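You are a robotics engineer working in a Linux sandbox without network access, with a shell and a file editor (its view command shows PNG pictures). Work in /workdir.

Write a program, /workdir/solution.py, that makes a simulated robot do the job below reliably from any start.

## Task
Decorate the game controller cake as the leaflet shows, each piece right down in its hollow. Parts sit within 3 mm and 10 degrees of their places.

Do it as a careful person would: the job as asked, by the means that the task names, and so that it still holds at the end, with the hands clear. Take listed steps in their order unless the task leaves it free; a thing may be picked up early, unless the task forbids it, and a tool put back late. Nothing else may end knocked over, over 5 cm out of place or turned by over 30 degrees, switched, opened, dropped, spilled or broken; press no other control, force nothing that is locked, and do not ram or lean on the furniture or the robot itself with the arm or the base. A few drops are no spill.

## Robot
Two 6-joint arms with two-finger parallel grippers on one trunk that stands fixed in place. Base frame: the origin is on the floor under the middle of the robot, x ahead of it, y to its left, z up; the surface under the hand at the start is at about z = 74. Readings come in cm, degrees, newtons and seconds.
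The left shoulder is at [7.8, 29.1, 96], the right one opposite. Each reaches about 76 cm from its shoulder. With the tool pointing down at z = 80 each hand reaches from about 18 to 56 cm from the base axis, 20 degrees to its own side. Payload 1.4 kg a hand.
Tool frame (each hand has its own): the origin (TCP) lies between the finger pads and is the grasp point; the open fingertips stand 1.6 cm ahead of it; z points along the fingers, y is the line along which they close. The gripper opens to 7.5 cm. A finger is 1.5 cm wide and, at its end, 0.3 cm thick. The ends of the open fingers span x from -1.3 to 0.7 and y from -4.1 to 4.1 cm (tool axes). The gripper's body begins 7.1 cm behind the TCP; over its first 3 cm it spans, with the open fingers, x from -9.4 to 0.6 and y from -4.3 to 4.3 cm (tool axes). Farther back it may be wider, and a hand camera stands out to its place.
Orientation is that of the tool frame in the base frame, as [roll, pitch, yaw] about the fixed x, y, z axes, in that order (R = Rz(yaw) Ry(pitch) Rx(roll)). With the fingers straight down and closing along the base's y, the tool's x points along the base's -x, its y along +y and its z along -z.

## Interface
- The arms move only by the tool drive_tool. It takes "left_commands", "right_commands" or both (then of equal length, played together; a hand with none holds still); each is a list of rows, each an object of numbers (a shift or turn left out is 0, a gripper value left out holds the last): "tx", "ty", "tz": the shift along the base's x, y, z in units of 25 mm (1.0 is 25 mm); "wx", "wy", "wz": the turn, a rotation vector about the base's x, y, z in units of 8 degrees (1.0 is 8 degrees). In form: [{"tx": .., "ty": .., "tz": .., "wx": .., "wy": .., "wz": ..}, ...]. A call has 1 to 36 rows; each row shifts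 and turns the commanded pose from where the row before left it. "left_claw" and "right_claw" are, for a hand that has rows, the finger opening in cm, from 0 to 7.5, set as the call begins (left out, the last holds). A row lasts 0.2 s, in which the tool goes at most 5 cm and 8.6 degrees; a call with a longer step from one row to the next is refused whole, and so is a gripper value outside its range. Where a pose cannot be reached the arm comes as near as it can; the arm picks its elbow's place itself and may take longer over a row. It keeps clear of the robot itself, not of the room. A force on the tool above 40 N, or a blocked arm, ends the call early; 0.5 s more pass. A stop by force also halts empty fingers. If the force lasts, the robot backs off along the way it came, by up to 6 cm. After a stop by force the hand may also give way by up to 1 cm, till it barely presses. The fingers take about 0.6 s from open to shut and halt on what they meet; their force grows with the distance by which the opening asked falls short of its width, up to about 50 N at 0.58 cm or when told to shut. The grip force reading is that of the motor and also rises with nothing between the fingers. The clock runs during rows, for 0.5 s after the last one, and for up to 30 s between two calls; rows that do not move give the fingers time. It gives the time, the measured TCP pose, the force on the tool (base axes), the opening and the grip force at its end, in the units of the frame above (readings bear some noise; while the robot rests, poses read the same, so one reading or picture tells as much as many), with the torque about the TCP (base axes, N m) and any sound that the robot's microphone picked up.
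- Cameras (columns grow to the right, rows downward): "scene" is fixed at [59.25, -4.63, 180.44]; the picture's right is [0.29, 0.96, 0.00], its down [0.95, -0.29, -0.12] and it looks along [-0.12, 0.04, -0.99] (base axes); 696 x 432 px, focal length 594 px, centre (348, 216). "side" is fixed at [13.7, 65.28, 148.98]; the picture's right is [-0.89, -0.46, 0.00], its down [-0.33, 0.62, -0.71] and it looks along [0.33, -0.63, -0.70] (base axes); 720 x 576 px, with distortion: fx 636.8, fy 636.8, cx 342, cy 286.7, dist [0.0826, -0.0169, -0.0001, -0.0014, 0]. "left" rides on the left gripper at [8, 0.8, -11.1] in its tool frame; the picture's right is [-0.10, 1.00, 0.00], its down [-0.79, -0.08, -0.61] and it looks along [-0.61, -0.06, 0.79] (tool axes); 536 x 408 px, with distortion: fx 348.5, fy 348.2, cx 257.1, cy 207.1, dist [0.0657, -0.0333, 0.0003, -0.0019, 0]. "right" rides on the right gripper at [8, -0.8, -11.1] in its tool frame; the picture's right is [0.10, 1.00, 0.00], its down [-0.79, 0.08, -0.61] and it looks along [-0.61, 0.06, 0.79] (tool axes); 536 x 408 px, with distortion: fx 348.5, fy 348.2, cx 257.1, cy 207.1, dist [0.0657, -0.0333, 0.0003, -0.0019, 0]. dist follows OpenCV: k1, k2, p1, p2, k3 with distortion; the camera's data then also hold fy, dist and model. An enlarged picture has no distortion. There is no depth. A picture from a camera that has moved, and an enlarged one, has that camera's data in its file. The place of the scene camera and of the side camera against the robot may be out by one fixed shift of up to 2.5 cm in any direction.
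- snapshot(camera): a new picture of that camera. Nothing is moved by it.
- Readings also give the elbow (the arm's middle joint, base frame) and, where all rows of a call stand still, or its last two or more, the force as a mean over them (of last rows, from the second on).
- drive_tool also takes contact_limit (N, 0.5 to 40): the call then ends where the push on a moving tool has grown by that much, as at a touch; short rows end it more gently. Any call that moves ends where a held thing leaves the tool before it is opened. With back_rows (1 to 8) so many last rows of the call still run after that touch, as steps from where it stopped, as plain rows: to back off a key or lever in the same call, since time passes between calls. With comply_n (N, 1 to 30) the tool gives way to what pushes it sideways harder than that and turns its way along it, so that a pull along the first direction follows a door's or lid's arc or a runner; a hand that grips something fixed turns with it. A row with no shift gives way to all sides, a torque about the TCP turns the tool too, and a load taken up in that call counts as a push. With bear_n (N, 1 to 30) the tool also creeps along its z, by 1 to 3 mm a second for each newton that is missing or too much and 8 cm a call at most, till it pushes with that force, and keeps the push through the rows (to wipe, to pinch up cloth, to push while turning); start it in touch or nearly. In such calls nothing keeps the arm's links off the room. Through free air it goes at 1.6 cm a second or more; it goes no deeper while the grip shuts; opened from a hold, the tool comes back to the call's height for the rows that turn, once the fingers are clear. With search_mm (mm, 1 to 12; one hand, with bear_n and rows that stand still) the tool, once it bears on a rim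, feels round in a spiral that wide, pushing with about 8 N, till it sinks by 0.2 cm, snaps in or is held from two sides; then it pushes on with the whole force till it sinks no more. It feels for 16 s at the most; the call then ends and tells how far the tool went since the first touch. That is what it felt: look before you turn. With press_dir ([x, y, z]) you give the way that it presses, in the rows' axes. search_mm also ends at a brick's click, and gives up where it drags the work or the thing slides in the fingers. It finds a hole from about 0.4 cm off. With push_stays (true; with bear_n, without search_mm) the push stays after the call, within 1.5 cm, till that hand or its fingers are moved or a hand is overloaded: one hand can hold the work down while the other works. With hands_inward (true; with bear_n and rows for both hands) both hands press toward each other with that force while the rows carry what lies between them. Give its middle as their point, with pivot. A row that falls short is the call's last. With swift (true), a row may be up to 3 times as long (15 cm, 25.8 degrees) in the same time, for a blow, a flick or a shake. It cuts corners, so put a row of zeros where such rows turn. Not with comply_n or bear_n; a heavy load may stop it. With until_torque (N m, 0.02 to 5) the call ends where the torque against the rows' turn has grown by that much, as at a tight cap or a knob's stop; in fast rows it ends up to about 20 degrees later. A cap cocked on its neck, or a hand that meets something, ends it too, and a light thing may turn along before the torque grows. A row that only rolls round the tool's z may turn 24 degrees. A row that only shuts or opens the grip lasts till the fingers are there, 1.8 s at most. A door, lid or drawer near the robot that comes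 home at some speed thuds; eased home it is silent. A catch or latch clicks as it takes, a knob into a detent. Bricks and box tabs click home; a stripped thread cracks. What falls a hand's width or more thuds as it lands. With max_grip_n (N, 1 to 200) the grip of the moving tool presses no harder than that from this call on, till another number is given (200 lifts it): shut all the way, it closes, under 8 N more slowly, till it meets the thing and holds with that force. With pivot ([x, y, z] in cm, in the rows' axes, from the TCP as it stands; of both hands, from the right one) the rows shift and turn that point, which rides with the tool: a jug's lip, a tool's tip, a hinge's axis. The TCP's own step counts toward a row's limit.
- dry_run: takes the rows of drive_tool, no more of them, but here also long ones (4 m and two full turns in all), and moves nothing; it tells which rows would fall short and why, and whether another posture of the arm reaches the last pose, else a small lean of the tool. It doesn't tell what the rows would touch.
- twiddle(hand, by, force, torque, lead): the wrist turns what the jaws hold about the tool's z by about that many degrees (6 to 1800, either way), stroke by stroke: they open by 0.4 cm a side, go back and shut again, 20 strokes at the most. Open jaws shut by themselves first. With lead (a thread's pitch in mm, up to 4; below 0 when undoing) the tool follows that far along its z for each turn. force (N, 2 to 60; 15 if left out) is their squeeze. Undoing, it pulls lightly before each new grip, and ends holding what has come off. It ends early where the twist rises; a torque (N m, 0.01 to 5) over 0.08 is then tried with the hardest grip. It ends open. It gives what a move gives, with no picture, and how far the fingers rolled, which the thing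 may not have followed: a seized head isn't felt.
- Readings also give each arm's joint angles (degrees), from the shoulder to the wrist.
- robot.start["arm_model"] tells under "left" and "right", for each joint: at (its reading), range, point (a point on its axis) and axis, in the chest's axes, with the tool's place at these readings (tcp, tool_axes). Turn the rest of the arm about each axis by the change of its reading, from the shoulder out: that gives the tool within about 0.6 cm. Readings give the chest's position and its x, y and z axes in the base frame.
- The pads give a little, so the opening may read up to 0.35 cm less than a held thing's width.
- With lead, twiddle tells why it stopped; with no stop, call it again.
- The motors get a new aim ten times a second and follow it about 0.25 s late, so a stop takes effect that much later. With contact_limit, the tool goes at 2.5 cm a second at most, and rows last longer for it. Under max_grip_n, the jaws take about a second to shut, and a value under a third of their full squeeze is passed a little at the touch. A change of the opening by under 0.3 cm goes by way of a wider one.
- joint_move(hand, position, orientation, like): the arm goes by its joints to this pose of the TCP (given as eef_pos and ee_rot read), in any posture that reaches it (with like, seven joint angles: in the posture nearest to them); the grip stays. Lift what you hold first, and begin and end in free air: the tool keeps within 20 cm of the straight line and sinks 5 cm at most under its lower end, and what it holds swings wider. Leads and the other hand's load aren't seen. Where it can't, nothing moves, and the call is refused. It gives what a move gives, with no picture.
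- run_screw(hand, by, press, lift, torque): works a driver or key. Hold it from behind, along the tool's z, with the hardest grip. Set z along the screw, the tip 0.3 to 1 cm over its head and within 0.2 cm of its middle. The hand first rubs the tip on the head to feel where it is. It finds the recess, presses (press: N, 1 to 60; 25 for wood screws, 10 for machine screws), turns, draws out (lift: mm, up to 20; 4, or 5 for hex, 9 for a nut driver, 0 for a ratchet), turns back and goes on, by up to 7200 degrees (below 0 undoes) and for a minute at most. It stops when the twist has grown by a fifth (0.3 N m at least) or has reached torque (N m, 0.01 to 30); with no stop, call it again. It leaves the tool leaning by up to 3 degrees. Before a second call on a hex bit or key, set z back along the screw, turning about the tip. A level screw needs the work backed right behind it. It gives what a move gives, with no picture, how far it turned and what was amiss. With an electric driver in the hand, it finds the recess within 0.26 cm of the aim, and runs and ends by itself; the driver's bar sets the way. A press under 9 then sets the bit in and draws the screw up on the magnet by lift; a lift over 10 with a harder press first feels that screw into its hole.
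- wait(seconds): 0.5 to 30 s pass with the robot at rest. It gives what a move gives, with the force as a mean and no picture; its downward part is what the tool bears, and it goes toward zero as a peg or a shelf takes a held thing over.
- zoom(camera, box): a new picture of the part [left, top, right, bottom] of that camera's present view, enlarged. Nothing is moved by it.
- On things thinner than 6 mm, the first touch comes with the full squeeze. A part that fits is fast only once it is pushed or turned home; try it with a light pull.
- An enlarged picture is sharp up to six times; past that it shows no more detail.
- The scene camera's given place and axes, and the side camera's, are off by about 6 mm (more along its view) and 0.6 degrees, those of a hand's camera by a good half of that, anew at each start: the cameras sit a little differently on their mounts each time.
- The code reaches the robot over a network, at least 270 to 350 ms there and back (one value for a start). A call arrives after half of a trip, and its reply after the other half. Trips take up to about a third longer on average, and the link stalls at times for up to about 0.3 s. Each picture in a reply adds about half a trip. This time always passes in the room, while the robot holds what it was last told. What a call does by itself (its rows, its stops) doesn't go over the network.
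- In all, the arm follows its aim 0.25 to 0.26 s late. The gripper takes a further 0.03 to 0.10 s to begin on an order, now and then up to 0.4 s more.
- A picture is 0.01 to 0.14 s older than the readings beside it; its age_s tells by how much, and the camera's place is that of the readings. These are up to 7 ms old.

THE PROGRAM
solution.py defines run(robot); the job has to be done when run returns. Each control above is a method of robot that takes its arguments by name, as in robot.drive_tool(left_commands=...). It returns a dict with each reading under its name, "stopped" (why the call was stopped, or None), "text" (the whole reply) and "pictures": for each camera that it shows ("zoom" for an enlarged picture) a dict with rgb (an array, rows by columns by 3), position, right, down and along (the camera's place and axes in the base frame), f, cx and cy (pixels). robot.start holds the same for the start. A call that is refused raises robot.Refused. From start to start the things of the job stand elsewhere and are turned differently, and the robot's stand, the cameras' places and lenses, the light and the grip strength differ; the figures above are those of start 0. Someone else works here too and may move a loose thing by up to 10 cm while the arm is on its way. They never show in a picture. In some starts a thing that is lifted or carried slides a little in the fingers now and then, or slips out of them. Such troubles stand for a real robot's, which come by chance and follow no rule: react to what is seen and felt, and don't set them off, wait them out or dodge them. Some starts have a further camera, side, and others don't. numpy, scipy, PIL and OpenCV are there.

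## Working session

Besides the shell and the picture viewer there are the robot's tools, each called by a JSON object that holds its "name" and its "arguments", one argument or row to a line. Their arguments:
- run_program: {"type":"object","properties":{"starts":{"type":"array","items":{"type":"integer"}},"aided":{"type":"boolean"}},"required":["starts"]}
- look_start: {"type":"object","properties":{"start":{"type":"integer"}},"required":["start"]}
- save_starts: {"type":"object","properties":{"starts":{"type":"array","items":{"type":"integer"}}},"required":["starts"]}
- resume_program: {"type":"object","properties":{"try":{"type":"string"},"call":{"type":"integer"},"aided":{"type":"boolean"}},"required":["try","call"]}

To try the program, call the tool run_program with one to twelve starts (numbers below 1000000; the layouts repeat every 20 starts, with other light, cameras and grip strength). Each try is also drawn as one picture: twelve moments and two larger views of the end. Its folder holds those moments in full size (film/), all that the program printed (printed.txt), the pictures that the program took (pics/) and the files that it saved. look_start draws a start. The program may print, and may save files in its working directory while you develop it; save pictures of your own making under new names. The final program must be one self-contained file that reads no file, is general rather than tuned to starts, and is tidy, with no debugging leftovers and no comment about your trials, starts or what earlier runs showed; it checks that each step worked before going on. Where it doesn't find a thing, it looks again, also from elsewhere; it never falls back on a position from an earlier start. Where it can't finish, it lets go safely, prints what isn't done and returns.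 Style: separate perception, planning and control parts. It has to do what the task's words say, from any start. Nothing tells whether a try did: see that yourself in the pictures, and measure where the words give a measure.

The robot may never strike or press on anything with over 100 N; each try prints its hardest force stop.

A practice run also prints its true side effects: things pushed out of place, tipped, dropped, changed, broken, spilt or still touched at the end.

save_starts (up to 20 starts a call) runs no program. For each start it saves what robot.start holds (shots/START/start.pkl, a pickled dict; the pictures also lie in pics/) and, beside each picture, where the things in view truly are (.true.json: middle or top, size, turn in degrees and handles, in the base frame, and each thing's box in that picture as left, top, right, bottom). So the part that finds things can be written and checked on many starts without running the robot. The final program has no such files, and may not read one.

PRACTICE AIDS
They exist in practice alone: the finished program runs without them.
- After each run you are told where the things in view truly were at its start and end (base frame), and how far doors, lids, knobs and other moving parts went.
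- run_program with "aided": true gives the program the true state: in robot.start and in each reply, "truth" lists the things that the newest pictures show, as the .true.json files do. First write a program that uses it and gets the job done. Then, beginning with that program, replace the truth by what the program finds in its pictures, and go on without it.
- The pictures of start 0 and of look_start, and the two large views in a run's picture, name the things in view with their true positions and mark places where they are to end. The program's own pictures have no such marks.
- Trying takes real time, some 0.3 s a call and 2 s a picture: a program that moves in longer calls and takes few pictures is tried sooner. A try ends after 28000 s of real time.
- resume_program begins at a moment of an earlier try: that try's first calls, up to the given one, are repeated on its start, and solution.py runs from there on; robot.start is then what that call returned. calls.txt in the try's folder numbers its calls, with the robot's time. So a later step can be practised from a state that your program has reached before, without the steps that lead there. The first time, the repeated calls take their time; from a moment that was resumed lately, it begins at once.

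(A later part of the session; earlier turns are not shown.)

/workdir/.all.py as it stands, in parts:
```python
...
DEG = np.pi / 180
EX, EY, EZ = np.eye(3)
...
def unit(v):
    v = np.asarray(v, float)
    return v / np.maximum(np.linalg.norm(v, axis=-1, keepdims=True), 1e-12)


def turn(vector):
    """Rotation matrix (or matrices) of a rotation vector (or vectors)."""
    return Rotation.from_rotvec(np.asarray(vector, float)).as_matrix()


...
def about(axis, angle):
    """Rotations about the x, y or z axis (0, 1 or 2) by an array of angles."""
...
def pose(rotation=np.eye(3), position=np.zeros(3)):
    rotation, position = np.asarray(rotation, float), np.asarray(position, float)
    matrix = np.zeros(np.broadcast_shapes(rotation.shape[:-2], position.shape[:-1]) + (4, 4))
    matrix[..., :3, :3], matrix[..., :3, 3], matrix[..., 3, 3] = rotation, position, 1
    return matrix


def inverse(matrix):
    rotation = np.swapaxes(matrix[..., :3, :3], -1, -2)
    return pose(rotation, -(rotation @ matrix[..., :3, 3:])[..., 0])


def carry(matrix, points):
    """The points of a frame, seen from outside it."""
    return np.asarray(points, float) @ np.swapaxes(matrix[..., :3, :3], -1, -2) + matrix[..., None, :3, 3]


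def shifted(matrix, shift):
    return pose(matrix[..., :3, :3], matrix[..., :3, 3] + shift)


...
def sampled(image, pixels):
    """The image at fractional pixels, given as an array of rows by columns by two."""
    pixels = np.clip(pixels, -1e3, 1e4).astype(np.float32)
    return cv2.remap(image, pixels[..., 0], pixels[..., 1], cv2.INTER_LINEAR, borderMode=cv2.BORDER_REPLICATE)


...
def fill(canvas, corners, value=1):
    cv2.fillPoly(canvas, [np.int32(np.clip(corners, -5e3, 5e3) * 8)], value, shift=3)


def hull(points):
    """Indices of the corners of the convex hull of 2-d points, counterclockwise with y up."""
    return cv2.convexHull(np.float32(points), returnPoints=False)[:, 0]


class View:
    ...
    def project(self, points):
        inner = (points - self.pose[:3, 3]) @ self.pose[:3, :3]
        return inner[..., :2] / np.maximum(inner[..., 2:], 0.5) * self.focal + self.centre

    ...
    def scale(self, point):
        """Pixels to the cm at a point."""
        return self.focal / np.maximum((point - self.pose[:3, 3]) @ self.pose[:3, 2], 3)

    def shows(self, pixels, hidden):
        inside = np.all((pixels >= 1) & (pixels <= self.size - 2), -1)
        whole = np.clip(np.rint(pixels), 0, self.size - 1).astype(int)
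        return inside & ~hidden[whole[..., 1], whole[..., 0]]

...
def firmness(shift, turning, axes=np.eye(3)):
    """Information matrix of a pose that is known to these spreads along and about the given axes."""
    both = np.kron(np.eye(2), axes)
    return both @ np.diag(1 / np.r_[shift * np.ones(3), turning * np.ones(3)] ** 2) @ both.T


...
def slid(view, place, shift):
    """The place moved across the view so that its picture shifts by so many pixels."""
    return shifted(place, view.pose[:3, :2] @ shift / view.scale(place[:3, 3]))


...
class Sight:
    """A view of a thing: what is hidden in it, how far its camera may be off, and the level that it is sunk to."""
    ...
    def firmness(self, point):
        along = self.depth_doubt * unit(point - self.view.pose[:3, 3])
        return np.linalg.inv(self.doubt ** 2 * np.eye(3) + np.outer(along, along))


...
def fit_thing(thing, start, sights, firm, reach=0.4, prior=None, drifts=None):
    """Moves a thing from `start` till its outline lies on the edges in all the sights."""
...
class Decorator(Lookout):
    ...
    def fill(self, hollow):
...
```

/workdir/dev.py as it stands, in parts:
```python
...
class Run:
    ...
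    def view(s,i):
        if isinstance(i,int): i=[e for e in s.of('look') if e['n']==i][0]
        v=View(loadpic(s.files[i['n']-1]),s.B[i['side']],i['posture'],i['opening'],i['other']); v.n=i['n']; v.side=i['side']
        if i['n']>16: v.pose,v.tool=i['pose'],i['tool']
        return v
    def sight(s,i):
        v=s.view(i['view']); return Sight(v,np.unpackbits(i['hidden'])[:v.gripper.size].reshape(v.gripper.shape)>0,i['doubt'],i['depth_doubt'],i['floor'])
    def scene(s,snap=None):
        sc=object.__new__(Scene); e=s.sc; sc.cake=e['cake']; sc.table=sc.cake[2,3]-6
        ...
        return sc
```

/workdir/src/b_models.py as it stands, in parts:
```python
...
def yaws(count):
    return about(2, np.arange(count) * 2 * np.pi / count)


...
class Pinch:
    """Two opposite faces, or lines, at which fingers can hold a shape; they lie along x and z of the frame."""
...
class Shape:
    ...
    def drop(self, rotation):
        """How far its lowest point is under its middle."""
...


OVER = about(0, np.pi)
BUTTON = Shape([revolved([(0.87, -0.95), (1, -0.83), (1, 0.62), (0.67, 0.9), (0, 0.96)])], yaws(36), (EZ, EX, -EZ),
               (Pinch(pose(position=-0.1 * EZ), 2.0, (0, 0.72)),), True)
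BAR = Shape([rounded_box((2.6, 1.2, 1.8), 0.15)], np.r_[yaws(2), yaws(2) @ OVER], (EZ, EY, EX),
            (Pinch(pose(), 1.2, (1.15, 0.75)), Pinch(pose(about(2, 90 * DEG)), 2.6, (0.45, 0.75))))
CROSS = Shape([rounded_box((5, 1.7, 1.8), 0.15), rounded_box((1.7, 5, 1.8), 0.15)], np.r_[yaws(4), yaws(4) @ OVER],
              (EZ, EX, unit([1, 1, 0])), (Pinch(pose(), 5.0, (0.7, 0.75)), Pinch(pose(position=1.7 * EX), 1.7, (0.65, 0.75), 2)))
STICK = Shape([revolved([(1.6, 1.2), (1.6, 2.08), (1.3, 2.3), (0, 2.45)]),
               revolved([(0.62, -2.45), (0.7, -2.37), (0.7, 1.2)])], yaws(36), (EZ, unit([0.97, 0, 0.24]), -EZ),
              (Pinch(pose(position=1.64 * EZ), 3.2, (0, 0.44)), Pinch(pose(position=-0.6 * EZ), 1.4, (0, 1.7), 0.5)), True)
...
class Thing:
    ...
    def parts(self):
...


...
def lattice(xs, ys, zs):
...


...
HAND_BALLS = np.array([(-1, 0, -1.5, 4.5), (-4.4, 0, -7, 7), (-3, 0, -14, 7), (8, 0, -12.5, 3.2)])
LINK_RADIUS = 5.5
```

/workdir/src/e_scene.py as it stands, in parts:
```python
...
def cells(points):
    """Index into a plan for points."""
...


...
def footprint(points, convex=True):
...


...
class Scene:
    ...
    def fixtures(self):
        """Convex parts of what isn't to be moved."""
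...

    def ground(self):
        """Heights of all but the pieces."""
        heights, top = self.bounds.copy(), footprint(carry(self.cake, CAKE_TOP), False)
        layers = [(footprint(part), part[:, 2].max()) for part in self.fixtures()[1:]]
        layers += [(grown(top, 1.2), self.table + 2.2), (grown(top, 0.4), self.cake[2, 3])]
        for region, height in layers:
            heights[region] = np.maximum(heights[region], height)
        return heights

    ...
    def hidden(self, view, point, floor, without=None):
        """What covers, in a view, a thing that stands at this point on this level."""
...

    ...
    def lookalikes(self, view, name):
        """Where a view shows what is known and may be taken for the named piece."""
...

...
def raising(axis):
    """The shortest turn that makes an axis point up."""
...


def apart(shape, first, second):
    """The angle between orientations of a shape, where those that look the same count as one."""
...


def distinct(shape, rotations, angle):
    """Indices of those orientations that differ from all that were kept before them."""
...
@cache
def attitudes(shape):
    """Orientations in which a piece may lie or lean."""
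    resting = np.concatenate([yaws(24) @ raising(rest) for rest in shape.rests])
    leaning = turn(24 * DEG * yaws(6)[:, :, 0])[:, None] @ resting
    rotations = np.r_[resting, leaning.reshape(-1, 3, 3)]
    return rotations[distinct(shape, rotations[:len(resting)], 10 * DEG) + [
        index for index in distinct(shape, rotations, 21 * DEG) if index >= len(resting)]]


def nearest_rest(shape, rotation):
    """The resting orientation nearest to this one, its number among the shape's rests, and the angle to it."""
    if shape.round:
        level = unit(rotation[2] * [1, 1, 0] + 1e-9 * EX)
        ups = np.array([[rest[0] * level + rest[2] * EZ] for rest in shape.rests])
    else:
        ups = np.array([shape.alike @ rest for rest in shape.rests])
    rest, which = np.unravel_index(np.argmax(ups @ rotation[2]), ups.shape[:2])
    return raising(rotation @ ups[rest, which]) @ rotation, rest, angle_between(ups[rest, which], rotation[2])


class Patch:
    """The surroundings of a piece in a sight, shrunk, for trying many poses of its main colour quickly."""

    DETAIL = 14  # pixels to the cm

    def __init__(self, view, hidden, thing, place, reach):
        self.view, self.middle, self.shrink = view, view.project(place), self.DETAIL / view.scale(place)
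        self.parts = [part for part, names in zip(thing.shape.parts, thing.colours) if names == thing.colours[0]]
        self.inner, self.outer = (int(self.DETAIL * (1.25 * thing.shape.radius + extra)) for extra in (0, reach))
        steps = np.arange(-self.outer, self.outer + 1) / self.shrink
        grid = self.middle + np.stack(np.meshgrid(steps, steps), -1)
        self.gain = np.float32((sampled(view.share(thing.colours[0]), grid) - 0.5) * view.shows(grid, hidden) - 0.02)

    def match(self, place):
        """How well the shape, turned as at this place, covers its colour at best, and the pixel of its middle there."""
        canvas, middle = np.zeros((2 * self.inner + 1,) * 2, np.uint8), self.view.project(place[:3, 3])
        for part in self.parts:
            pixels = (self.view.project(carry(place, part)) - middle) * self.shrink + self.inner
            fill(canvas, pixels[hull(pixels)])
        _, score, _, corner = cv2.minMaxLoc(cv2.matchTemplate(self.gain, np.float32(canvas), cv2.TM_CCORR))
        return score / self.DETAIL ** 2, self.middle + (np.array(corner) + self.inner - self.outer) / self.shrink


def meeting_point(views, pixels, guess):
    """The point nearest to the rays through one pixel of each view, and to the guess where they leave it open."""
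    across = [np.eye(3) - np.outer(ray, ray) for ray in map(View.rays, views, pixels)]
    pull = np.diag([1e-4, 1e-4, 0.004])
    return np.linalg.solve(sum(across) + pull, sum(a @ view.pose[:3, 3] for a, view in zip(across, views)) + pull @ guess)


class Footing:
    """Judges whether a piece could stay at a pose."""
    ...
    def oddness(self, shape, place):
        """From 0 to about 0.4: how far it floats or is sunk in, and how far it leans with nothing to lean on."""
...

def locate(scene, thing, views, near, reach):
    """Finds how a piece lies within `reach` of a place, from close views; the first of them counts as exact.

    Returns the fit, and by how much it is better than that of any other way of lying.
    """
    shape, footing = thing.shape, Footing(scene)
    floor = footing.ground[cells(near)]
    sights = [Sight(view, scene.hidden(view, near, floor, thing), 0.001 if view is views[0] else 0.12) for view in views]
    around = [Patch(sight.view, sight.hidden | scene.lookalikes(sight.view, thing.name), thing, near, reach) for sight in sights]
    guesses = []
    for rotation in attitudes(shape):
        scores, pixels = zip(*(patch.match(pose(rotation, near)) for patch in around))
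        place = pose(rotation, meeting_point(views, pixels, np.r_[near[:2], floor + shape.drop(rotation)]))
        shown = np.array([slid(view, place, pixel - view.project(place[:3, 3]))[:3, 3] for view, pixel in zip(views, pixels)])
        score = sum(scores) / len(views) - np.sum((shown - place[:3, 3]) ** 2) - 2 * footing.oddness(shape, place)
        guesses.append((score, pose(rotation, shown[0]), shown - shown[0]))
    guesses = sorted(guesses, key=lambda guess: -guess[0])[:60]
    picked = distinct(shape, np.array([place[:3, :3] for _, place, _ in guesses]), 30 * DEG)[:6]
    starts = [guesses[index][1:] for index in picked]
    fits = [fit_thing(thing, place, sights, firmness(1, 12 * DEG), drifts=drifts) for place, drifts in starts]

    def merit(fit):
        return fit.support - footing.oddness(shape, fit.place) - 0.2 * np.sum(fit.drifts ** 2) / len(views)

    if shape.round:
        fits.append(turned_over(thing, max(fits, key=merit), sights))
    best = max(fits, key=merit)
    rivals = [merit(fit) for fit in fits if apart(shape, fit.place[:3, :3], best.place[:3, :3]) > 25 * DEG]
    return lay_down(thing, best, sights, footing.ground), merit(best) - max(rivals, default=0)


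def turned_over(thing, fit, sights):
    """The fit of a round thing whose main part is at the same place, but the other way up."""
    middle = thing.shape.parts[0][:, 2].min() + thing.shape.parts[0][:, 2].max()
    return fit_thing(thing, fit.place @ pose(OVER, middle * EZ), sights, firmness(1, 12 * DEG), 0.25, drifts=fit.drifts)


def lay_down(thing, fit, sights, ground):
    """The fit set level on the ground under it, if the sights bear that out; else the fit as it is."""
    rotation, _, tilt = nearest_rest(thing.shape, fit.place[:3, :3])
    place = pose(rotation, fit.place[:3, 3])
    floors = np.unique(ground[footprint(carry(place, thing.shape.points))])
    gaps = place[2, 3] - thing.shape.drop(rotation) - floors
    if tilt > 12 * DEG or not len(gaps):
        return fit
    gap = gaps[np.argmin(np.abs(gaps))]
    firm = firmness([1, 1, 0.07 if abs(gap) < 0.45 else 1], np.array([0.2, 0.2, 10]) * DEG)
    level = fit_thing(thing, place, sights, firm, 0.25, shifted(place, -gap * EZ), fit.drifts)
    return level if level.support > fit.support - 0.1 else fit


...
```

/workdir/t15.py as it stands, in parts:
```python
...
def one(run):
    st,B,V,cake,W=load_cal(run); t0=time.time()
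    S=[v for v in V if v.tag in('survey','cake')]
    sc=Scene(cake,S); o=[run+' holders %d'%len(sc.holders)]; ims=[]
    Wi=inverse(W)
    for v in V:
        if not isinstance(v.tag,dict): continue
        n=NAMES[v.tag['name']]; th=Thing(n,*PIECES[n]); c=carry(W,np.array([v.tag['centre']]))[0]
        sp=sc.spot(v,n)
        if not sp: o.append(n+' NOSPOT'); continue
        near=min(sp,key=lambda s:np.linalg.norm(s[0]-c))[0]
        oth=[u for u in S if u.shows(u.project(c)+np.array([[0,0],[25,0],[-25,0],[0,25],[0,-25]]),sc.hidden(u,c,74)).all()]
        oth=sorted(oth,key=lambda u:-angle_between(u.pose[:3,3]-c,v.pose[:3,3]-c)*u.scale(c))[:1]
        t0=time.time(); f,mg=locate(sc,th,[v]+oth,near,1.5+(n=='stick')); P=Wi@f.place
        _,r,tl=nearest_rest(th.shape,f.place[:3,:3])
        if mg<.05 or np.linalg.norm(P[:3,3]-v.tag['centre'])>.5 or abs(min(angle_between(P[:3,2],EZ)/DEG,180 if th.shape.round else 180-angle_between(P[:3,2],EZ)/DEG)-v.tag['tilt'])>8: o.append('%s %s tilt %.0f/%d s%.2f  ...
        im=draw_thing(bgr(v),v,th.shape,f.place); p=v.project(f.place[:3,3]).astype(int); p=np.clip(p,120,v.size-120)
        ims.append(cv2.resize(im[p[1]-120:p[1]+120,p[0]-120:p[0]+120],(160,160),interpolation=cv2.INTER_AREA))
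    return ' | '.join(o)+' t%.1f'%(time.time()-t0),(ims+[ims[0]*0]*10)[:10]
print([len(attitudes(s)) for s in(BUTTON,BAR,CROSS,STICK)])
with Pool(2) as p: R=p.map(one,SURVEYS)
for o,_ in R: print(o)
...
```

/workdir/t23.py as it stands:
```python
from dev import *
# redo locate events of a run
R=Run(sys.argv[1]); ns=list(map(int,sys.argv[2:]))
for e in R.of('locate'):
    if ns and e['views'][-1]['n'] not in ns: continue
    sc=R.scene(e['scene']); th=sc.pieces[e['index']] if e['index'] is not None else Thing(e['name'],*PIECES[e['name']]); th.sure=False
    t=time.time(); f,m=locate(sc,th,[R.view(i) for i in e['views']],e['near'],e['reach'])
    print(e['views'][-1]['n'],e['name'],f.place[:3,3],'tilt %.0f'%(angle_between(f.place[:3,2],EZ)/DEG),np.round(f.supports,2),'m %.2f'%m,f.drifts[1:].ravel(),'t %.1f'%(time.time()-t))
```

```bash
cd /workdir && python - <<'E'
s=open('src/b_models.py').read()
s=s.replace("[(0.87, -0.95), (1, -0.83), (1, 0.62), (0.67, 0.9), (0, 0.96)]","[(0.87, -0.95), (0.995, -0.79), (0.995, 0.66), (0.76, 0.9), (0, 0.96)]")
s=s.replace("(Pinch(pose(position=-0.1 * EZ), 2.0, (0, 0.72)),)","(Pinch(pose(position=-0.07 * EZ), 2.0, (0, 0.72)),)")
s=s.replace("LINK_RADIUS = 5.5\n","LINK_RADIUS = 5.5\nBEAM = lattice((0, 18), (-46, 46), (76, 87.5))  # on which the arms stand, with a margin\n")
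open('src/b_models.py','w').write(s)
s=open('src/e_scene.py').read()
s=s.replace('''        layers = [(footprint(part), part[:, 2].max()) for part in self.fixtures()[1:]]''','''        layers = [(footprint(part), part[:, 2].max()) for part in self.fixtures()[1:] + [BEAM]]''')
a=s.index("class Patch:"); b=s.index("def meeting_point")
s=s[:a]+'''class Patch:
    """The surroundings of a piece in a view, shrunk, for trying many poses of it quickly."""

    DETAIL = 14  # pixels to the cm

    def __init__(self, view, hidden, thing, place, reach):
        self.view, self.thing, self.middle, self.shrink = view, thing, view.project(place), self.DETAIL / view.scale(place)
        self.inner, self.outer = (int(self.DETAIL * (1.25 * thing.shape.radius + extra)) for extra in (0, reach))
        steps = np.arange(-self.outer, self.outer + 1) / self.shrink
        grid = self.middle + np.stack(np.meshgrid(steps, steps), -1)
        shares = {name: view.shares[name] + 0.5 * (name == "tan") * view.shares["wood"] for name in thing.colours}
        self.gains = {name: np.float32((sampled(share, grid) - 0.5) * view.shows(grid, hidden) - 0.02) for name, share in shares.items()}

    def match(self, place):
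        """How well the shape, turned as at this place, covers its colours at best, and the pixel of its middle there."""
        middle, scores = self.view.project(place[:3, 3]), 0
        canvas = np.full((2 * self.inner + 1,) * 2, -1, np.int8)
        for part, name in zip(self.thing.shape.parts[::-1], self.thing.colours[::-1]):
            pixels = (self.view.project(carry(place, part)) - middle) * self.shrink + self.inner
            fill(canvas, pixels[hull(pixels)], list(self.gains).index(name))
        for index, gain in enumerate(self.gains.values()):
            scores = scores + cv2.matchTemplate(gain, np.float32(canvas == index), cv2.TM_CCORR)
        _, score, _, corner = cv2.minMaxLoc(scores)
        return score / self.DETAIL ** 2, self.middle + (np.array(corner) + self.inner - self.outer) / self.shrink


'''+s[b:]
a=s.index("@cache\ndef attitudes"); b=s.index("def nearest_rest")
s=s[:a]+'''@cache
def attitudes(shape):
    """Orientations in which a piece may lie, and those in which it may lean."""
    resting = np.concatenate([yaws(24) @ raising(rest) for rest in shape.rests])
    leaning = turn(24 * DEG * yaws(6)[:, :, 0])[:, None] @ resting
    rotations = np.r_[resting, leaning.reshape(-1, 3, 3)]
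    return (resting[distinct(shape, resting, 10 * DEG)],
            rotations[[index for index in distinct(shape, rotations, 21 * DEG) if index >= len(resting)]])


'''+s[b:]
a=s.index("def locate("); b=s.index("def lay_down")
s=s[:a]+'''def locate(scene, thing, views, near, reach):
    """Finds how a piece lies within `reach` of a place, from close views; the first of them counts as exact.

    Returns the fit, and whether it is clear that the piece lies in no other way.
    """
    shape, footing = thing.shape, Footing(scene)
    floor = footing.ground[cells(near)]
    sights = [Sight(view, scene.hidden(view, near, floor, thing), 0.001 if view is views[0] else 0.12) for view in views]
    around = [Patch(sight.view, sight.hidden | scene.lookalikes(sight.view, thing.name), thing, near, reach) for sight in sights]

    def guess(rotation):
        scores, pixels = zip(*(patch.match(pose(rotation, near)) for patch in around))
        place = pose(rotation, meeting_point(views, pixels, np.r_[near[:2], floor + shape.drop(rotation)]))
        shown = np.array([slid(view, place, pixel - view.project(place[:3, 3]))[:3, 3] for view, pixel in zip(views, pixels)])
        score = sum(scores) / len(views) - np.sum((shown - place[:3, 3]) ** 2) - 2 * footing.oddness(shape, place)
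        return score, pose(rotation, shown[0]), shown - shown[0]

    def merit(fit):
        return fit.support - footing.oddness(shape, fit.place) - 0.2 * np.sum(fit.drifts ** 2) / len(views)

    fits = []
    for rotations in attitudes(shape):
        _, places, drifts = map(np.array, zip(*sorted(map(guess, rotations), key=lambda guessed: -guessed[0])[:30]))
        fits += [fit_thing(thing, places[index], sights, firmness(1, 12 * DEG), drifts=drifts[index])
                 for index in distinct(shape, places[:, :3, :3], 28 * DEG)[:4]]
    best = max(fits, key=merit)
    gaps = apart(shape, np.array([fit.place[:3, :3] for fit in fits]), best.place[:3, :3])
    clear = all(merit(fit) < merit(best) - 0.04 for fit, gap in zip(fits, gaps) if 25 * DEG < gap < 155 * DEG)
    if shape is BUTTON:
        evidence = sum(dome_evidence(sight, shifted(best.place, drift)) for sight, drift in zip(sights, best.drifts))
        best, clear = best if evidence > 0 else replace(best, place=best.place @ pose(OVER)), clear and abs(evidence) > 0.4
    return lay_down(thing, best, sights, footing.ground), clear


def dome_evidence(sight, place):
    """From -1 to 1: whether a button's dome is at the end where this pose has it. Only its flat end has a crisp edge."""
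    view, (radius, _, end) = sight.view, BUTTON.points[0]
    toward = unit(carry(inverse(place), [view.pose[:3, 3]])[0])
    bearings = np.arctan2(toward[1], toward[0]) + np.linspace(-1.4, 1.4, 42)
    rim = view.project(carry(place, about(2, bearings) @ [radius, 0, -end * np.sign(toward[2])]))
    across = unit(np.gradient(rim, axis=0)[:, ::-1] * [1, -1]) * view.scale(place[:3, 3])
    grid = (rim[:, None] + np.linspace(-0.4, 0.4, 41)[:, None] * across[:, None]).reshape(6, 7, 41, 2)
    shown = view.shows(grid[:, :, 15:26], sight.hidden).all((1, 2))
    if abs(toward[2]) < 0.35 or shown.sum() < 3:
        return 0.0
    light = np.array([np.log(sampled(view.image.mean(-1) + 6, stretch)).mean(0) for stretch in grid[shown]])
    fine, coarse = (ndimage.gaussian_filter1d(light, sigma, 1, order=1) for sigma in (1, 2.5))
    crispness = np.median(np.abs(fine - coarse)[:, 15:26].max(1))
    return np.sign(toward[2]) * np.clip(np.log(0.011 / crispness), -1, 1)


'''+s[b:]
open('src/e_scene.py','w').write(s)
s=open('t15.py').read()
s=s.replace("if mg<.05 or","if not mg or").replace("print([len(attitudes(s)) for s in(BUTTON,BAR,CROSS,STICK)])\n","")
open('t15.py','w').write(s)
E
OMP_NUM_THREADS=1 python t15.py; OMP_NUM_THREADS=1 python t23.py data/r16
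```

```text
data/s29 holders 1 | cro [ 0.3 -0.4 -0. ] tilt 0/0 s0.97 m1.00 dy-1 t0.8
data/s24 holders 1 | pin [ 0.3 -0.1  0. ] tilt 89/90 s0.89 m0.00 t0.6
data/s33 holders 1 | gre [-0.4  0.1 -0.1] tilt 0/0 s0.80 m0.00 t0.6
data/s35 holders 1 | gre [ 0.3 -0.1  0.1] tilt 0/0 s0.74 m0.00 t0.8
data/s37 holders 1 t0.9
data/s39 holders 1 | gre [0.2 0.  0.1] tilt 0/180 s0.86 m0.00 t0.8
data/s20 holders 1 | pin [-0.  -0.   0.2] tilt 90/90 s0.88 m0.00 | gre [-0.1  0.2 -0.1] tilt 0/0 s0.79 m0.00 t0.5
data/s25 holders 1 | gre [0.2 0.4 0. ] tilt 0/0 s0.84 m0.00 | ora [ 0.5  0.4 -0.1] tilt 0/0 s0.87 m1.00 t0.8
18 stick [59.6  39.62 76.27] tilt 0 [0.84 0.92] m 1.00 [ 0.   -0.03  0.01] t 3.1
20 bar [51.7  36.81 75.76] tilt 0 [0.93 0.74] m 1.00 [0.17 0.13 0.17] t 2.6
22 cross [41.64 34.25 75.85] tilt 0 [0.89 0.87] m 1.00 [0.06 0.   0.17] t 2.4
24 stick [62.02 29.78 76.38] tilt 180 [0.27 0.  ] m 1.00 [0. 0. 0.] t 2.9
26 bar [34.86 23.51 74.89] tilt 0 [0.89 0.9 ] m 1.00 [ 0.01 -0.12  0.07] t 2.4
28 orange button [35.1  -2.5  75.01] tilt 0 [0.77 0.77] m 1.00 [0.03 0.06 0.18] t 1.5
30 pink button [ 36.48 -17.26  74.94] tilt 0 [0.91 0.43] m 1.00 [0.03 0.16 0.03] t 1.5
32 green button [ 35.41 -21.98  74.95] tilt 0 [0.79 0.83] m 1.00 [ 0.09 -0.16  0.01] t 1.6
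34 yellow button [ 63.18 -30.05  74.73] tilt 0 [0.92 0.9 ] m 1.00 [-0.01 -0.35 -0.24] t 1.7
61 bar [25.63  8.6  74.64] tilt 90 [0.94 0.92] m 1.00 [-0.17  0.04  0.09] t 2.4
66 bar [31.38 -8.96 74.91] tilt 0 [0.71 0.9 ] m 1.00 [ 0.01 -0.01  0.06] t 2.0
```

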